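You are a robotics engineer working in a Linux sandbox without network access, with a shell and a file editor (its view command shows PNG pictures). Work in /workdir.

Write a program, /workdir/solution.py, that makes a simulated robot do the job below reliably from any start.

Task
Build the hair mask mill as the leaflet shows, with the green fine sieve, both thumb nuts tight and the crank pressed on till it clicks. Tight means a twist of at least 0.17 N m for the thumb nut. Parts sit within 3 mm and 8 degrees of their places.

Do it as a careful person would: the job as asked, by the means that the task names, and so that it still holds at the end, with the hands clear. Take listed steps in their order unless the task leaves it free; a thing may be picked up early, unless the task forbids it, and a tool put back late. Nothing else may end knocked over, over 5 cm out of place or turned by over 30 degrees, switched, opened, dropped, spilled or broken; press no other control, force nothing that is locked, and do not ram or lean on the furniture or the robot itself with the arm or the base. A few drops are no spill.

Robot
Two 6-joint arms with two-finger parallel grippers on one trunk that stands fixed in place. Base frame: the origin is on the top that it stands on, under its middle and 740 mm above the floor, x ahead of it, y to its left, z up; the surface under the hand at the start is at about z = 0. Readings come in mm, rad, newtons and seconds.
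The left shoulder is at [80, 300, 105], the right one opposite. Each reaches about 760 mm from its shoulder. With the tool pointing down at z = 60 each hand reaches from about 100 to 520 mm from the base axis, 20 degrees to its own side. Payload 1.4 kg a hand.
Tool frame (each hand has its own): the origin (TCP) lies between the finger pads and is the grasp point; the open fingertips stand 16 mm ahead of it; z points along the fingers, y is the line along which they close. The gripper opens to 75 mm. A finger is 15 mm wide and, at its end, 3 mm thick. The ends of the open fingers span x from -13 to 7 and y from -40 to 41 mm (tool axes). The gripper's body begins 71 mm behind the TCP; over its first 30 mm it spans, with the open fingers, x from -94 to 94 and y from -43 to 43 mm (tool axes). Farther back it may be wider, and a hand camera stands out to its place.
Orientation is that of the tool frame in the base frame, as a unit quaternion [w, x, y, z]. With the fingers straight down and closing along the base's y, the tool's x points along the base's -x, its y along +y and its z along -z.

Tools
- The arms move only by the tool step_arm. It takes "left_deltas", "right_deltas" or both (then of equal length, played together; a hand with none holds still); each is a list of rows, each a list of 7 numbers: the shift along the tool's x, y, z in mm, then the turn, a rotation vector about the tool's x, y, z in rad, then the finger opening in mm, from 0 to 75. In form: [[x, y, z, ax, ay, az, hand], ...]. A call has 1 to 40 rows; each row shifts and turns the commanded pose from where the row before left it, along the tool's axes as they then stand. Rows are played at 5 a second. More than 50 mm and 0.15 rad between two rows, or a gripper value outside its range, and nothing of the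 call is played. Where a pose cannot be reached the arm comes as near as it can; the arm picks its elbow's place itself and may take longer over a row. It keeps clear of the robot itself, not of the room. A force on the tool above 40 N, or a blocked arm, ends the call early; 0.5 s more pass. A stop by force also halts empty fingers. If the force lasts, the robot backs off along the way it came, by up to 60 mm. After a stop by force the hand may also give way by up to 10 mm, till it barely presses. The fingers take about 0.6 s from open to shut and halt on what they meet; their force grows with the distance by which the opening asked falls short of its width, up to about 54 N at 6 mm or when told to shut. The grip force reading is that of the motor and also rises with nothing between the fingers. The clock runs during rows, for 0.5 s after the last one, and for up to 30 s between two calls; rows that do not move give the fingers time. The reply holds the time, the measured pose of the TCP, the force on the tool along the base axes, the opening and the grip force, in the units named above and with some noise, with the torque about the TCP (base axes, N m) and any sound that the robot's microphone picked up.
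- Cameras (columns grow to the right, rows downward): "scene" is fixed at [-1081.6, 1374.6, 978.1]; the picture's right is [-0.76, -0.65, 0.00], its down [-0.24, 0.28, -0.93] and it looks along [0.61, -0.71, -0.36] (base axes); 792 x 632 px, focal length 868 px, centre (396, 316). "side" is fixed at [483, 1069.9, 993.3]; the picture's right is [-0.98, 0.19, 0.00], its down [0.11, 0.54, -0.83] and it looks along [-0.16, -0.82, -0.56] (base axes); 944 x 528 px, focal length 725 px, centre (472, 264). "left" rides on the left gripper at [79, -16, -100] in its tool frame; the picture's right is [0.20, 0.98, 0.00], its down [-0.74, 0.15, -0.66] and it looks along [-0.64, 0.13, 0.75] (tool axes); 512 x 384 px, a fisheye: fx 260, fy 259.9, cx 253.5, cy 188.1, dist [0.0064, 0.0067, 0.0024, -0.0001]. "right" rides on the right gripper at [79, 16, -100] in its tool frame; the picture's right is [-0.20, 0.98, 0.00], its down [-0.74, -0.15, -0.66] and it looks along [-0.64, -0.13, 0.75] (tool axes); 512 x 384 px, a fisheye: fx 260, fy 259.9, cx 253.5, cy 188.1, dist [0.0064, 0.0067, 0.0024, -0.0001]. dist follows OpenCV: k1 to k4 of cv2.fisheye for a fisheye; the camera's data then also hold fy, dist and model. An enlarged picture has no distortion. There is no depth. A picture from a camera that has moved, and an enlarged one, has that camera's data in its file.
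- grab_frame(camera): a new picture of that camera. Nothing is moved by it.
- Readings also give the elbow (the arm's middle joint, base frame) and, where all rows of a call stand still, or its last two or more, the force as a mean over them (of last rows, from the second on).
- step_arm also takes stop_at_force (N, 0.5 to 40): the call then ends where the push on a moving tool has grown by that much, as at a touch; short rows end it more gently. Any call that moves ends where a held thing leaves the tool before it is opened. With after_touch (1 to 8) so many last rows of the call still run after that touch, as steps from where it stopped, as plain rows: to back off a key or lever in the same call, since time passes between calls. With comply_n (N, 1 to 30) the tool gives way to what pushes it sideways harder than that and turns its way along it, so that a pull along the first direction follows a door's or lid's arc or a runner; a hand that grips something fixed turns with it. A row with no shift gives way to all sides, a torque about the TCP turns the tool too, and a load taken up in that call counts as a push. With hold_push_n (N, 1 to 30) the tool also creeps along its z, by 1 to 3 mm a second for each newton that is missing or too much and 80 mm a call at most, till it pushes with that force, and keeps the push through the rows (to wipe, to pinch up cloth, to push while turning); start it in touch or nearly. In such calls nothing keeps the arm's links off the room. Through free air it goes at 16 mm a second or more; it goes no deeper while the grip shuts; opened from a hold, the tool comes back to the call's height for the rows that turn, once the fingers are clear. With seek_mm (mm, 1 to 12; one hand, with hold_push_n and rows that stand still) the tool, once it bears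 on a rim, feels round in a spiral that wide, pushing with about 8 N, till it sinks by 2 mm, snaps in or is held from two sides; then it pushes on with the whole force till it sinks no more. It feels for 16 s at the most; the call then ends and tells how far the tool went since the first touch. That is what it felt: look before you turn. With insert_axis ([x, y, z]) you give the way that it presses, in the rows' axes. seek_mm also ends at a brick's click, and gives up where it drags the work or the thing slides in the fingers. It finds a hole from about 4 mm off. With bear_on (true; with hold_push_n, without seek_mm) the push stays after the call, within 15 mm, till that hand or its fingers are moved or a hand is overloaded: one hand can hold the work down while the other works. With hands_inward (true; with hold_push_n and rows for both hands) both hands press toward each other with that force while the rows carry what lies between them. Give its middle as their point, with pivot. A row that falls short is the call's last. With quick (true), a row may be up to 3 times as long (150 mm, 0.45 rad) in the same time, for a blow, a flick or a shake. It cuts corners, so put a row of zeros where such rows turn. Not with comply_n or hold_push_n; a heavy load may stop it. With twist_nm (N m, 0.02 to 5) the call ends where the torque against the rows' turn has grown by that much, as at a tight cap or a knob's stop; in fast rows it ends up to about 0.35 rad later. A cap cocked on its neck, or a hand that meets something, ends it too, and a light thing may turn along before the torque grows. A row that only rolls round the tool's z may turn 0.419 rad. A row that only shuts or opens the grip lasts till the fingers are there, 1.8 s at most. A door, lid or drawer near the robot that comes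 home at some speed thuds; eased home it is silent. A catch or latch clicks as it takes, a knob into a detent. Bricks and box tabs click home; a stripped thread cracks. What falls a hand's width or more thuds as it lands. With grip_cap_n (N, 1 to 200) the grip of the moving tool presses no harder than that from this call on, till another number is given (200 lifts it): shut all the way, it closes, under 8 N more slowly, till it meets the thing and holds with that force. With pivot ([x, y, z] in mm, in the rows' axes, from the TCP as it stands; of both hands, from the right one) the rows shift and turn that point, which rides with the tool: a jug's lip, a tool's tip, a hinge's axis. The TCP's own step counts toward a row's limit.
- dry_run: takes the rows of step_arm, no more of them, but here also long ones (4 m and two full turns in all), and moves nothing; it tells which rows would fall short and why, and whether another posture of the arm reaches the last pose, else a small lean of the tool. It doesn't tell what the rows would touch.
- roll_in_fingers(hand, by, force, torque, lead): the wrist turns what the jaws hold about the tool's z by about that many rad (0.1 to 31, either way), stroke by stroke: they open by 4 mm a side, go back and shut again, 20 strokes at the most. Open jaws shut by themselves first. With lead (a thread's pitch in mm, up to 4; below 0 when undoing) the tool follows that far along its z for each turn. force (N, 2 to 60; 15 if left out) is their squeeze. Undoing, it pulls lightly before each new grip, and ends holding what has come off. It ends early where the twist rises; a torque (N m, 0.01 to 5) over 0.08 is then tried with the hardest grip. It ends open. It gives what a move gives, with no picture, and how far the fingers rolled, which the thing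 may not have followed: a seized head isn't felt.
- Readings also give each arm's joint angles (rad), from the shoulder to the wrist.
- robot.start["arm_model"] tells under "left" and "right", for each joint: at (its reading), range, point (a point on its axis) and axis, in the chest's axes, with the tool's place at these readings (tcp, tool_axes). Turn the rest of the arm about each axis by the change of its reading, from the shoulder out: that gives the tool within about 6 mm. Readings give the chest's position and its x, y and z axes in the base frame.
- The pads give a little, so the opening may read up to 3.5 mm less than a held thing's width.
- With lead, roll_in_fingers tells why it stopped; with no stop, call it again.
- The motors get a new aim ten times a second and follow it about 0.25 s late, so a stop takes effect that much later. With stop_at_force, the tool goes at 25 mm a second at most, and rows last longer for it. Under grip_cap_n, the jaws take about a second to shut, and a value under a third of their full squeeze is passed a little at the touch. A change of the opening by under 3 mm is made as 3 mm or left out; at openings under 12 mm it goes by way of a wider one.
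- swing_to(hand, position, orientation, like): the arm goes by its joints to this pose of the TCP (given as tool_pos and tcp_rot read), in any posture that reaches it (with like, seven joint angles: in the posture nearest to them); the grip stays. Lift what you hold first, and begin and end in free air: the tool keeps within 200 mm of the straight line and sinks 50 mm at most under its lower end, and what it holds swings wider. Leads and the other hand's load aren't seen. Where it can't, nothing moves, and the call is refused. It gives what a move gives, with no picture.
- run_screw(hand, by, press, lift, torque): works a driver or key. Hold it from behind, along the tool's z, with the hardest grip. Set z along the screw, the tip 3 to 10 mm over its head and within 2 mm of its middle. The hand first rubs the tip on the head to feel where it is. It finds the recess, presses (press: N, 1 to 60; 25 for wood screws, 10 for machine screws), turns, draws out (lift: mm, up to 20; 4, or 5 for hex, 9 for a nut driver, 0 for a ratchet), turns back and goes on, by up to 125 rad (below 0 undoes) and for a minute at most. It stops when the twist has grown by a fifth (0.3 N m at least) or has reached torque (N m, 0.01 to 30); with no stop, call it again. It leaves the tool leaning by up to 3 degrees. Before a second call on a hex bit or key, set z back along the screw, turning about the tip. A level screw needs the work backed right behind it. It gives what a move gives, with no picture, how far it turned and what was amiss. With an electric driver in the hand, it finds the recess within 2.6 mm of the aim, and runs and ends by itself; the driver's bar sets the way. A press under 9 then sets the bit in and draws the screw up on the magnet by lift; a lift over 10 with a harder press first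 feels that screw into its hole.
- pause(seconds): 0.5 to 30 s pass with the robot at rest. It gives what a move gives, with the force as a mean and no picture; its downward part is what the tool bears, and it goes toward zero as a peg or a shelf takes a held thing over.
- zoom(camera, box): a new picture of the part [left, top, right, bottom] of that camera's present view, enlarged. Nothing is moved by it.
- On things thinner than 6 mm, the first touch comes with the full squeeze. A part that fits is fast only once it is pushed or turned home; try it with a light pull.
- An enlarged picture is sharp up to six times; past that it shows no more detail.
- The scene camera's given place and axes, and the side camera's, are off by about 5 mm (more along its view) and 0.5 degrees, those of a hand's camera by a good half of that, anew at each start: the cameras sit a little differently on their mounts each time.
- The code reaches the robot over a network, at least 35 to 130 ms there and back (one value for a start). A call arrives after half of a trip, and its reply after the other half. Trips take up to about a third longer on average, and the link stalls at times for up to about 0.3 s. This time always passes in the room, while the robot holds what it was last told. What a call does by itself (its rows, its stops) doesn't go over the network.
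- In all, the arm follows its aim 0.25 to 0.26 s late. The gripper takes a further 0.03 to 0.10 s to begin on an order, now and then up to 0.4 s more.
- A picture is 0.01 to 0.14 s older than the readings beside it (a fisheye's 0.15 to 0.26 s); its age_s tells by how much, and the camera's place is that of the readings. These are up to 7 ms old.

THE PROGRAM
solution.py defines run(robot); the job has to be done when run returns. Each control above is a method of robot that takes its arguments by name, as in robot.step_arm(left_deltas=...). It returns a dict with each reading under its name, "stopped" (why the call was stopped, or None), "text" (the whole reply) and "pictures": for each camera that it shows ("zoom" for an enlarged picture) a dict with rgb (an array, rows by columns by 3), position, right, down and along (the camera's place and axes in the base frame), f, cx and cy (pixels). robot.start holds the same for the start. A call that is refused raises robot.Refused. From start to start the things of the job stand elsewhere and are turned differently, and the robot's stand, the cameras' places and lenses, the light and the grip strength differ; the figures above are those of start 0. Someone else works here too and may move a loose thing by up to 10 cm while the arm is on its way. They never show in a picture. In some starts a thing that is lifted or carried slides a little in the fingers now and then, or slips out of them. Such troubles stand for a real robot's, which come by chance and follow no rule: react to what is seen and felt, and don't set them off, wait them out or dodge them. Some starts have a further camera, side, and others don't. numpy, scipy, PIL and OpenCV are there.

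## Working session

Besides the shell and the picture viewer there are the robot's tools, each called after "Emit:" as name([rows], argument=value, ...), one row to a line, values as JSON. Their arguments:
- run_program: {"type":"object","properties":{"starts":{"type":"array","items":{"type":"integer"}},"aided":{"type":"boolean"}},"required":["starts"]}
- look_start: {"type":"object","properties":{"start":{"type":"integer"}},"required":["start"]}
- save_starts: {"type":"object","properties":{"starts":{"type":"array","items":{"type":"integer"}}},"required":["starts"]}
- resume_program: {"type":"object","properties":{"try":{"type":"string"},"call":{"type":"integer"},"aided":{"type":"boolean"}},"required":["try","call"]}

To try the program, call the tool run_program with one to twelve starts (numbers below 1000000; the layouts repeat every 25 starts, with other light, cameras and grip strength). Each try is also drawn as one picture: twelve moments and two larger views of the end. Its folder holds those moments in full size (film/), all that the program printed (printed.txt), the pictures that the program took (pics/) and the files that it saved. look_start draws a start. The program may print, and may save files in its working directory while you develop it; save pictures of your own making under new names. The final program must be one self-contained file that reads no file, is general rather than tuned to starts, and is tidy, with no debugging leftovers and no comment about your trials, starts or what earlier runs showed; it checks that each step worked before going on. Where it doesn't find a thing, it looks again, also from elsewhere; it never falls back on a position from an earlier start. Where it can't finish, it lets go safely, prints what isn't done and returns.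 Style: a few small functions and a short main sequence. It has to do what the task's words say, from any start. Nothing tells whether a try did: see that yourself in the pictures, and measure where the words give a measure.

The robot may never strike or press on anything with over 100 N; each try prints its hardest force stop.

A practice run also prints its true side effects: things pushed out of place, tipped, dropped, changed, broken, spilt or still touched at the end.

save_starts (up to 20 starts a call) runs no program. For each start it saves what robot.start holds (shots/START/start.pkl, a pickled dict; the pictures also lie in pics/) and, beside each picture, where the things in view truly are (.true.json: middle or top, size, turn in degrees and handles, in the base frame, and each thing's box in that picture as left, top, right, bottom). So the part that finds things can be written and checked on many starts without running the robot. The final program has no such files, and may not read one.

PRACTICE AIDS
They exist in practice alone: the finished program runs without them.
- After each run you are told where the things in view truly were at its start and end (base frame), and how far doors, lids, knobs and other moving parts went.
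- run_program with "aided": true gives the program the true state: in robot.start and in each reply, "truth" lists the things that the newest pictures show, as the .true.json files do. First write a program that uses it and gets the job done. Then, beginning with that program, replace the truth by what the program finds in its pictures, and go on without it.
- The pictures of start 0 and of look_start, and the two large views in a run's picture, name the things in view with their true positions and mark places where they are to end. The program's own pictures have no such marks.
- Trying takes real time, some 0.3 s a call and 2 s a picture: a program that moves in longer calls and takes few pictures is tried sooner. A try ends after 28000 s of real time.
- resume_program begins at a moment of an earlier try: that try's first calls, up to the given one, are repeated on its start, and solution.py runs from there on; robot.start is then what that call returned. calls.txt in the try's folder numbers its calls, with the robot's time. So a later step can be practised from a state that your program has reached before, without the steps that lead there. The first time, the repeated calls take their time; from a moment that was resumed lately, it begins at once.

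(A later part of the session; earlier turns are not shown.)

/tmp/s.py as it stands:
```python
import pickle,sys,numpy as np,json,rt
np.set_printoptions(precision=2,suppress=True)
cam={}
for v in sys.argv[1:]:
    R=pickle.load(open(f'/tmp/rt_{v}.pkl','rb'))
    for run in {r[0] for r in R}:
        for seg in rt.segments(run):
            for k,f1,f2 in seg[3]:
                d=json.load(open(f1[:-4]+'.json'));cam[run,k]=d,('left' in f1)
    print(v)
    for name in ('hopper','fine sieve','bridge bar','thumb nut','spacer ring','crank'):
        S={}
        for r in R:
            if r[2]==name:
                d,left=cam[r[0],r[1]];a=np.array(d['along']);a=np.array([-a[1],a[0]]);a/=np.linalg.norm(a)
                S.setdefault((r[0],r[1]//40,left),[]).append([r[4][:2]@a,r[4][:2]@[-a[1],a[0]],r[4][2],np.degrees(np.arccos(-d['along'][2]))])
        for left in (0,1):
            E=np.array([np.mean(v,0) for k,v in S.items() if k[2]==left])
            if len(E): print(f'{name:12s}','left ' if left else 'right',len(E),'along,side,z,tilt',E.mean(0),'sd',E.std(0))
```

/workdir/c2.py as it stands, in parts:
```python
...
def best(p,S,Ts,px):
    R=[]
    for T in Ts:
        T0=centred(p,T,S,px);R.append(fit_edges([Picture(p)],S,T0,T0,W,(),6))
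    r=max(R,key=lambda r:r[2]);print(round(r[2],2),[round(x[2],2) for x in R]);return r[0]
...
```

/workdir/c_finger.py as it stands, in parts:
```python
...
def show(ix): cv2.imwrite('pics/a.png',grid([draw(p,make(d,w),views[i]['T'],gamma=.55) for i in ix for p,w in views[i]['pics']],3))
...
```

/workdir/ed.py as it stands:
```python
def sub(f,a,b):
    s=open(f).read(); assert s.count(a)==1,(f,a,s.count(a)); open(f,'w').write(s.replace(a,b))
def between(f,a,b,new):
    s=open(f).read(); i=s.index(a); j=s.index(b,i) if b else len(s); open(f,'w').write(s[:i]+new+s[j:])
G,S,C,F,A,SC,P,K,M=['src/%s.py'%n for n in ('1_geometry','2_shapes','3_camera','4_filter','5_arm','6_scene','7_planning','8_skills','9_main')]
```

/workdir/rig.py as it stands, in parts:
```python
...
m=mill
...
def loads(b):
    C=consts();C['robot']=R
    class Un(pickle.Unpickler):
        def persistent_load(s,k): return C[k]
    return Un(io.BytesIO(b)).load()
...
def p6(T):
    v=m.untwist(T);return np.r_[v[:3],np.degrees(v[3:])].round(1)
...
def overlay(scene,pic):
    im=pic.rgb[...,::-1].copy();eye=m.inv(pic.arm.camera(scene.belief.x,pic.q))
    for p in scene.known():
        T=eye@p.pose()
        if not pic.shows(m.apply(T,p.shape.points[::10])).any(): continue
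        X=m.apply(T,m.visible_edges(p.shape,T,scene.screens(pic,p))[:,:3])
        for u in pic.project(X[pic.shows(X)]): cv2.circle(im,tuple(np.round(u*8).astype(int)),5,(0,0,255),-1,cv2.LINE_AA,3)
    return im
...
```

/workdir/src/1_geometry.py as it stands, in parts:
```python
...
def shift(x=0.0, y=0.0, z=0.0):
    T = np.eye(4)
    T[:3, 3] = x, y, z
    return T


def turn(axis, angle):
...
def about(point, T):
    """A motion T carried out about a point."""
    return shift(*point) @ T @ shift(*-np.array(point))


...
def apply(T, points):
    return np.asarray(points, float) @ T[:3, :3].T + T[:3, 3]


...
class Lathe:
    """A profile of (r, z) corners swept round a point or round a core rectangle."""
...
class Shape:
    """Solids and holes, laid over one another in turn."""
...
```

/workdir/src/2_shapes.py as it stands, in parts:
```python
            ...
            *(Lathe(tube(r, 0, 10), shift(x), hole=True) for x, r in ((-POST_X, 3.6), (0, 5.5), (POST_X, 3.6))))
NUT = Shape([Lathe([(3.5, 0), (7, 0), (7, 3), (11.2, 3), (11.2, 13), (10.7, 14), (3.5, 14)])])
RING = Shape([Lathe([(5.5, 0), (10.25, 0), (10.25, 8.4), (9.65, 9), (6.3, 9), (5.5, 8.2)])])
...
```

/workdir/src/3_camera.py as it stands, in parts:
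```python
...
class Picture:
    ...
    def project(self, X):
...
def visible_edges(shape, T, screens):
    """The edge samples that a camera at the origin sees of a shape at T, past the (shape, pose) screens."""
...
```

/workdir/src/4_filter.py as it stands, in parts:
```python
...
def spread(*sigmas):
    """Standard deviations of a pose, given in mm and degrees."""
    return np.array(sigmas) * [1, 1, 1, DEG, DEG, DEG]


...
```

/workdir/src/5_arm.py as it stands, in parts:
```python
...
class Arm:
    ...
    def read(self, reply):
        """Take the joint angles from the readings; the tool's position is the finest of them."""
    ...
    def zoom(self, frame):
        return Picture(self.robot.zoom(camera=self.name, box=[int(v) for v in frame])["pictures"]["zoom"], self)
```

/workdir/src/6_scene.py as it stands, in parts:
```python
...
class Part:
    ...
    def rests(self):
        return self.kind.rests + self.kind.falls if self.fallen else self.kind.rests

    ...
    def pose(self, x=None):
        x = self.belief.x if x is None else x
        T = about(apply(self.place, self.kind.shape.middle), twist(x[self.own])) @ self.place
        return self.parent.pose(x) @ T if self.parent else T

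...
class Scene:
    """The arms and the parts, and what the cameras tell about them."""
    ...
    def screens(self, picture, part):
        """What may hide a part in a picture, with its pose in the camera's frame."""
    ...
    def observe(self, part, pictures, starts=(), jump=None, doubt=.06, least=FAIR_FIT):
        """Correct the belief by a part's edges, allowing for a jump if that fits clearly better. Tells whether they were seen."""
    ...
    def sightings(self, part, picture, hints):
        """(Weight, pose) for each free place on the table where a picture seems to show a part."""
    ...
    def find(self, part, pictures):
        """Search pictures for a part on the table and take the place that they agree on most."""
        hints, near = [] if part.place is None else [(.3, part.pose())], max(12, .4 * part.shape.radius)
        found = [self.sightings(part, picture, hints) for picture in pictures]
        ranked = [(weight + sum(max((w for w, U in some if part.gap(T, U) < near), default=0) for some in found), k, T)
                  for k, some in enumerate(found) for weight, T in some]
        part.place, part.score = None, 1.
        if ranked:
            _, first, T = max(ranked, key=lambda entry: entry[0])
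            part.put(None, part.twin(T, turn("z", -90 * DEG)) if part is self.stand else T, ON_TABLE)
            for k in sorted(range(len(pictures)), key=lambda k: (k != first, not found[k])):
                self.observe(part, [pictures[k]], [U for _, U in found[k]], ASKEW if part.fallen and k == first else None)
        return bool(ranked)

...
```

```bash
cd /workdir && grep -v "follow\|anchor\|route" runs/043_start232/log.txt | awk '$1>340 || /plan/' | cut -c1-220; cat ov.py
```

```text
 340 plan cup right z[-0.33  0.43 -0.84] y[0.79 0.61 0.  ] at [197. -42.  25.] c0.2 -> right z[ 0.27  0.47 -0.84] y[-0.87  0.5   0.  ] at [176. -34.   9.] c0.0 1.3s
 342 PICK cup true [218.0, -63.0, 27.0] y-143.0 t86
 347   obs cup True [0.79, 0.8] 118 move [-0.3  0.  -0.7] [-1.9  0.   0.2] 0.3s
 347   obs cup True [0.63] 118 move [ 0.1  0.1 -0.7] [ 0.  -0.   0.1] 0.0s
 347  find cup True [195. -42.  25.] true [218.0, -63.0, 27.0] y-143.0 t86 0.7s
 350  obs cup True [0.72] 232 move [ 1.2  0.9 -0.1] [ 0.1 -0.   0.1] 0.1s
 351  settle 1.06 -> 1.06 in 0
 353  grip 0 -> 56.1 16.0
 356  obs cup True [0.7] 216 move [-0.4 -0.4 -0.6] [-0.6 -0.8 -0. ] 0.1s
 356 SET_DOWN cup true [218.0, -63.0, 42.0] y-142.0 t86
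 361  obs cup True [0.65, 0.67] 216 move [-0.   0.1  0.1] [-0.1 -0.3 -0. ] 0.3s
 364  grip 73.5 -> 73.1 0.0
 365 plan cup left z[ 0.04 -0.17 -0.98] y[0.97 0.26 0.  ] at [175. -34.   0.] c0.1 -> left z[ 0.04 -0.17 -0.98] y[ 0.97  0.26 -0.  ] at [327.  -2.  15.] c0.1 1.2s
 369 PICK cup true [176.0, -45.0, 29.0] y-33.0 t0
 374   obs cup True [0.35, 0.58] 236 move [ 0.2  0.1 -2. ] [-0.3  0.1  7.4] 0.4s
 374   obs cup True [0.51] 234 move [-0.1 -0.   0.1] [0.  0.1 0.8] 0.1s
 374  find cup True [171. -45.   1.] true [176.0, -45.0, 29.0] y-33.0 t0 1.0s
 377  obs cup True [0.54] 466 move [ 0.1  0.  -0.4] [0.2 0.1 6.2] 0.1s
 378  settle 1.15 -> 1.15 in 0
 380  grip 0 -> 56.8 16.7
 383  obs cup True [0.54] 448 move [-0.1  0.2  0.2] [ 0.2 -0.2  0.1] 0.1s
 383 SET_DOWN cup true [176.0, -44.0, 45.0] y-33.0 t1
 387  obs cup True [0.54] 448 move [0. 0. 0.] [-0.  -0.   0.1] 0.1s
 390  grip 75 -> 74.8 0.1
 395 RESULT cup true [177.0, -32.0, 29.0] y-33.0 t0
 395 plan thumb nut left z[ 0.08 -0.15 -0.98] y[0.88 0.47 0.  ] at [415. 155.  -0.] c0.1 -> left z[ 0.12 -0.12 -0.98] y[0.71 0.71 0.  ] at [327.  57. 130.] c0.2 0.4s
 397 PICK thumb nut true [418.0, 155.0, 7.0] y52.0 t0
 401   obs thumb nut True [0.72, 0.74] 75 move [ 0.3  0.1 -0.3] [ 0.   0.  -3.5] 0.1s
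 401   obs thumb nut True [0.53] 75 move [ 0.1  0.2 -0.9] [0.1 0.1 0.4] 0.0s
 401  find thumb nut True [413. 154.   0.] true [418.0, 155.0, 7.0] y52.0 t0 0.6s
 404  obs thumb nut True [0.66] 148 move [ 0.6  0.3 -0.1] [ 0.   0.  -0.5] 0.0s
 406  settle 1.52 -> 1.13 in 1
 408  grip 0 -> 21.6 33.4
 411  obs thumb nut True [0.7] 122 move [ 0.2  0.1 -0.6] [0.4 0.1 0. ] 0.1s
 411 SET_DOWN thumb nut true [413.0, 157.0, 19.0] y52.0 t1
 415  obs thumb nut True [0.67] 122 move [ 0. -0. -0.] [-0.1  0.1 -0. ] 0.0s
 419  grip 40.4 -> 40.7 0.0
 423 RESULT thumb nut true [416.0, 156.0, 7.0] y51.0 t0
 423 plan thumb nut left z[ 0.17 -0.05 -0.98] y[0.29 0.96 0.  ] at [382. 114.  -0.] c0.1 -> left z[ 0.12 -0.12 -0.98] y[0.71 0.71 0.  ] at [327.  57. 130.] c0.2 0.7s
 425 PICK thumb nut true [387.0, 114.0, 7.0] y127.0 t180
 430   obs thumb nut True [0.6, 0.72] 73 move [-0.2 -1.9 -0.4] [ 0.1  0.2 -0.5] 0.1s
 430   obs thumb nut True [0.35] 76 move [-0.   0.2 -0.4] [-0.  -0.1 -1.9] 0.0s
 430  find thumb nut True [380. 113.  -0.] true [387.0, 114.0, 7.0] y127.0 t180 0.7s
 433  obs thumb nut True [0.45] 148 move [0.7 0.1 0.4] [0.  0.  0.2] 0.0s
 434  settle 1.31 -> 1.31 in 0
 436  grip 0 -> 21.9 32.6
 439  obs thumb nut False [0.26, 0.34] 130 move [0. 0. 0.] [0. 0. 0.] 0.2s
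 439  obs thumb nut False [0.26, 0.34] 126 move [0. 0. 0.] [0. 0. 0.] 0.1s
 439 SET_DOWN thumb nut true [384.0, 115.0, 22.0] y127.0 t179
 443  obs thumb nut False [0.28, 0.34] 130 move [0. 0. 0.] [0. 0. 0.] 0.2s
 443  obs thumb nut False [0.28, 0.33] 126 move [0. 0. 0.] [0. 0. 0.] 0.2s
 446  grip 40.4 -> 40.9 0.0
 451 RESULT thumb nut true [388.0, 113.0, 7.0] y127.0 t180
 451 calls 451 pics 35 t 611 wall 251 cpu 54
import sys,cv2,glob,numpy as np
def grid(ims,n):
    ims=ims+[ims[0]*0]*(-len(ims)%n);return np.vstack([np.hstack(ims[k:k+n]) for k in range(0,len(ims),n)])
run=glob.glob('runs/'+sys.argv[1]+'*')[0];fs=sorted(glob.glob(run+'/ov/*.jpg'));ims=[]
z=sys.argv[2]=='z'
for n in sys.argv[3:]:
    f=min(fs,key=lambda f:abs(int(f[-8:-4])-int(n)));im=cv2.imread(f);im=im[:,-512:].copy() if z else im
    cv2.putText(im,f[-8:-4],(5,20),0,.6,(255,0,0),2);ims.append(im)
cv2.imwrite('pics/a.png',grid(ims,3 if z else 1 if len(ims)<3 else 2))
```

```bash
cd /workdir && cat > /tmp/m.py <<'EOF'
import glob,cv2,numpy as np
d='runs/043_start232'
fs=sorted(glob.glob(d+'/pics/*zoom.png'),key=lambda f:int(f.split('/')[-1].split('_')[0]))
sel=fs[-8:]
ims=[cv2.resize(cv2.imread(f),(384,384),interpolation=cv2.INTER_AREA) for f in sel]
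cv2.imwrite('pics/a.png',np.vstack([np.hstack(ims[i:i+4]) for i in range(0,8,4)]))
EOF
./r /tmp/m.py
```

```text
(no output)
```

View /workdir/pics/a.png

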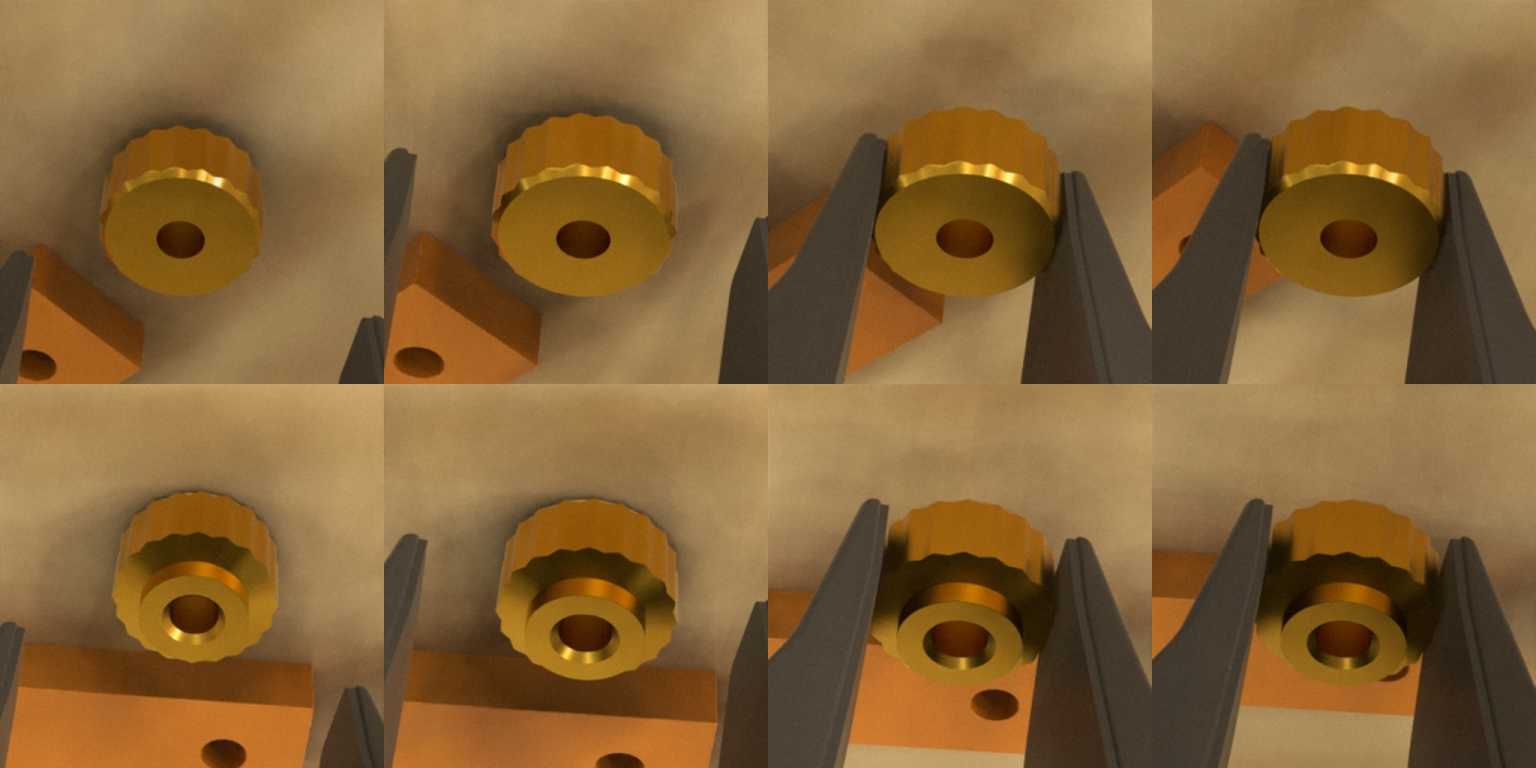

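```bash
cd /workdir && cat > /tmp/e.py <<'EOF'
from ed import *
sub(S,'''[(3.5, 0), (7, 0), (7, 3),''','''[(3.5, 1.3), (4.8, 0), (7, 0), (7, 3),''')
sub(SC,'''        hints, near = [] if part.place is None else [(.3, part.pose())], max(12, .4 * part.shape.radius)
''','''        hints, near = [], max(12, .4 * part.shape.radius)
        if part.place is not None:
            centre = part.centre(part.pose())
            hints = [(.3, part.pose())] + [(.25, shift(*(centre - part.centre(rest))[:2]) @ rest) for rest in part.rests]
''')
EOF
./r /tmp/e.py; cat > f2.py <<'EOF'
import rig,glob,sys,numpy as np,cv2
from rig import m
class Fake: n=0;truth=None
rig.R=Fake()
for f in sorted(glob.glob('runs/043*/ck/*look*')):
    scene,part,pics=rig.loads(open(f,'rb').read())
    if part.parent is not None: continue
    centre=part.centre(part.pose());hints=[(.3, part.pose())] + [(.25, m.shift(*(centre - part.centre(rest))[:2]) @ rest) for rest in part.rests]
    print(f[-14:],part.kind.name,[[(round(w,2),round(np.degrees(np.arccos(T[2,2].clip(-1,1))))) for w,T in scene.sightings(part,p,hints)] for p in pics])
    scene,part,pics=rig.loads(open(f,'rb').read())
    scene.find(part,pics);print('   ',rig.p6(part.pose()),part.score)
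EOF
./r f2.py
```

```text
/0350_look.pkl cup [[(np.float64(0.35), 86), (np.float64(0.01), 86)], []]
    [196.4 -42.7  24.9  38.9  79.5 -41.7] 0.6429746530084187
/0377_look.pkl cup [[], []]Traceback (most recent call last):
  File "/workdir/f2.py", line 11, in <module>
    scene.find(part,pics);print('   ',rig.p6(part.pose()),part.score)
                                             ~~~~~~~~~^^
  File "/workdir/src/6_scene.py", line 30, in pose
    T = about(apply(self.place, self.kind.shape.middle), twist(x[self.own])) @ self.place
              ~~~~~^^^^^^^^^^^^^^^^^^^^^^^^^^^^^^^^^^^^
  File "/workdir/src/1_geometry.py", line 67, in apply
    return np.asarray(points, float) @ T[:3, :3].T + T[:3, 3]
                                       ~^^^^^^^^
TypeError: 'NoneType' object is not subscriptable
```

```bash
cd /workdir && cat > f2.py <<'EOF'
import rig,glob,sys,numpy as np,cv2
from rig import m
class Fake: n=0;truth=None
rig.R=Fake()
fit=m.Scene.fit
def f(s,part,pics,*a):
    r=fit(s,part,pics,*a);print('     fit',round(np.degrees(np.arccos(part.pose()[2,2].clip(-1,1)))),'%.2f'%r.score,r.count);return r
m.Scene.fit=f
for f in sorted(glob.glob('runs/043*/ck/*look*')):
    scene,part,pics=rig.loads(open(f,'rb').read())
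    if part.parent is not None: continue
    print(f[-14:],part.kind.name)
    if scene.find(part,pics):print('   ',rig.p6(part.pose()),part.score)
EOF
./r f2.py
```

```text
/0350_look.pkl cup
     fit 86 0.78 116
     fit 86 0.44 116
     fit 0 0.14 192
     fit 86 0.09 115
     fit 180 0.20 141
     fit 86 0.40 118
     fit 0 0.07 192
     fit 86 0.04 114
     fit 180 0.10 139
     fit 86 0.27 116
     fit 86 0.78 116
     fit 86 0.78 116
     fit 86 0.64 116
    [196.4 -42.7  24.9  38.9  79.5 -41.7] 0.6429746530084187
/0377_look.pkl cup
     fit 0 0.17 233
     fit 180 0.36 151
     fit 86 0.21 217
     fit 86 0.36 153
     fit 86 0.19 217
     fit 86 0.20 152
     fit 86 0.26 217
     fit 86 0.35 153
     fit 86 0.19 153
     fit 0 0.08 233
     fit 180 0.22 152
     fit 86 0.26 150
     fit 86 0.11 217
     fit 86 0.12 217
/0404_look.pkl thumb nut
     fit 0 0.75 74
     fit 90 0.20 100
     fit 180 0.45 116
     fit 90 0.58 90
     fit 90 0.38 78
     fit 0 0.53 75
     fit 180 0.29 116
     fit 90 0.36 73
     fit 90 0.20 116
     fit 90 0.14 109
     fit 0 0.73 74
     fit 0 0.75 74
     fit 0 0.58 74
    [ 413.4  154.1    0.    -0.    -0.  -148.9] 0.58030379320578
/0433_look.pkl thumb nut
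     fit 0 0.40 82
     fit 180 0.43 100
     fit 0 0.61 76
     fit 90 0.48 77
     fit 90 0.30 117
     fit 180 0.33 68
     fit 0 0.49 51
     fit 90 0.37 116
     fit 180 0.52 116
     fit 90 0.44 52
     fit 90 0.26 83
     fit 90 0.20 94
     fit 90 0.25 58
     fit 0 0.45 75
     fit 90 0.16 116
     fit 180 0.40 116
     fit 0 0.54 74
     fit 0 0.63 76
     fit 0 0.34 74
    [381.3 113.8  -0.1   0.   -0.    2.5] 0.335098575747373
```

```bash
cd /workdir && cat > f3.py <<'EOF'
import rig,glob,sys,numpy as np,cv2
from rig import m
class Fake: n=0;truth=None
rig.R=Fake()
f=glob.glob('runs/043*/ck/0433_look*')[0];ims=[]
for prof in ([(3.5, 1.3), (4.8, 0), (7, 0), (7, 3), (11.2, 3)],[(3.5, 1.3), (4.6, 0), (7, 0), (7, 3), (11.2, 4)],[(3.5, 1.3), (4.6, 0), (7, 0), (7, 2.6), (11.2, 4.6)]):
    scene,part,pics=rig.loads(open(f,'rb').read())
    part.shape=m.Shape([m.Lathe(prof+[(11.2, 13), (10.7, 14), (3.5, 14)])])
    c=part.centre(part.pose());rest=part.rests[2];T=m.shift(*(c-part.centre(rest))[:2])@rest
    part.put(None,T,m.spread(1,1,.2,.1,.1,1));best=[]
    for d in m.box((-3,-1.5,0,1.5,3),(-3,-1.5,0,1.5,3),[0]):
        part.put(None,m.shift(*d)@T,m.spread(1,1,.2,.1,.1,1));best.append((scene.fit(part,pics[1:]).score,d))
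    s,d=max(best);print(s,d,sorted(round(b[0],2) for b in best)[-6:])
    part.put(None,m.shift(*d)@T,m.spread(1,1,.2,.1,.1,1));scene.observe(part,pics[1:]);ims.append(rig.overlay(scene,pics[1]))
cv2.imwrite('pics/a.png',np.hstack(ims))
EOF
./r f3.py
```

```text
0.3697936509206863 (-1.5, 0, 0) [np.float64(0.36), np.float64(0.36), np.float64(0.36), np.float64(0.36), np.float64(0.36), np.float64(0.37)]
0.3421910790750169 (0, 3, 0) [np.float64(0.34), np.float64(0.34), np.float64(0.34), np.float64(0.34), np.float64(0.34), np.float64(0.34)]
0.2805600868535129 (0, 1.5, 0) [np.float64(0.27), np.float64(0.27), np.float64(0.27), np.float64(0.27), np.float64(0.28), np.float64(0.28)]
```

View /workdir/pics/a.png

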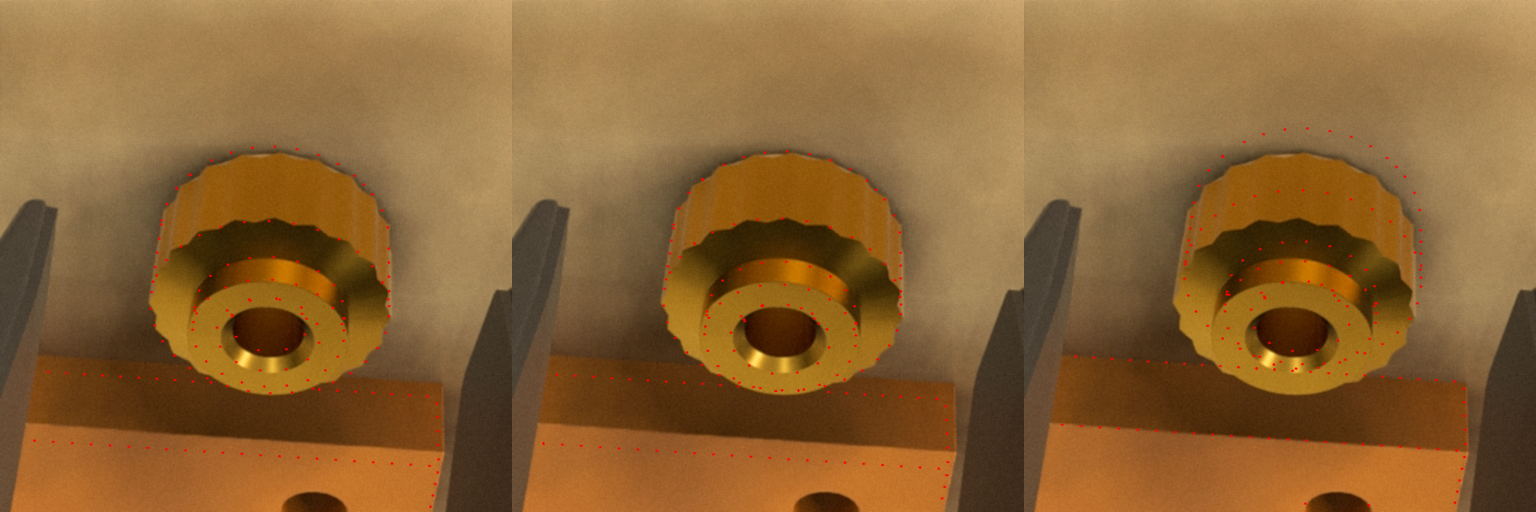

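```bash
cd /workdir && cat > f3.py <<'EOF'
import rig,glob,sys,numpy as np,cv2
from rig import m
class Fake: n=0;truth=None
rig.R=Fake()
B={k:open(glob.glob('runs/043*/ck/%s_look*'%k)[0],'rb').read() for k in ('0433','0404','0439','0411')}
S={k:rig.loads(b) for k,b in B.items()}
def shape(p):
    rb,zb,zs,rc,zc,R=p
    return m.Shape([m.Lathe([(3.5,zc),(rc,0),(rb,0),(rb,zb),(R,zs),(R,13),(10.7,14),(3.5,14)])])
BASE={}
for k,(scene,part,pics) in S.items():
    P=part.pose()
    if k in('0433','0439'): P=P@m.about([0,0,7],m.turn('x',np.pi))
    BASE[k]=P
def score(p,show=None):
    sh=shape(p);out=[]
    for k,(scene,part,pics) in S.items():
        part.shape=sh;best=[]
        for d in [(0,0,0),(1.5,0,0),(-1.5,0,0),(0,1.5,0),(0,-1.5,0)]:
            part.put(None,m.shift(*d)@BASE[k],m.spread(1,1,1,1,1,1));f=scene.fit(part,pics[1:]);best.append((f.score,f))
        s,f=max(best,key=lambda b:b[0]);out.append(s)
        if show is not None:
            im=pics[1].rgb[...,::-1].copy();X=m.apply(f.pose,m.visible_edges(sh,f.pose,scene.screens(pics[1],part))[:,:3])
            for u in pics[1].project(X): cv2.circle(im,tuple(np.round(u).astype(int)),2,(255,0,0),-1)
            show.append(im)
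    return np.array(out)
print(score([7,3,3,4.8,1.3,11.2]))
p=np.array([7.4,3.5,4,4.7,1.2,11.2]);b=score(p);print(p,b)
for step in (.4,.2,.1):
    for i in range(5):
        for s in (1,-1):
            while True:
                q=p.copy();q[i]+=s*step;c=score(q)
                if c.sum()>b.sum(): p,b=q,c
                else: break
    print(p,b)
ims=[];score(p,ims);cv2.imwrite('pics/a.png',np.vstack([np.hstack(ims[:2]),np.hstack(ims[2:])]))
EOF
time ./r f3.py
```

```text
[0.37 0.59 0.28 0.68]
[ 7.4  3.5  4.   4.7  1.2 11.2] [0.53 0.52 0.45 0.62]
[ 7.4  3.1  3.6  5.1  0.8 11.2] [0.55 0.59 0.48 0.71]
[ 7.6  2.9  3.6  4.9  1.  11.2] [0.58 0.59 0.52 0.71]
[ 7.5  3.   3.6  4.9  1.  11.2] [0.59 0.59 0.52 0.71]
real	0m19.065s
user	0m18.857s
sys	0m0.064s
```

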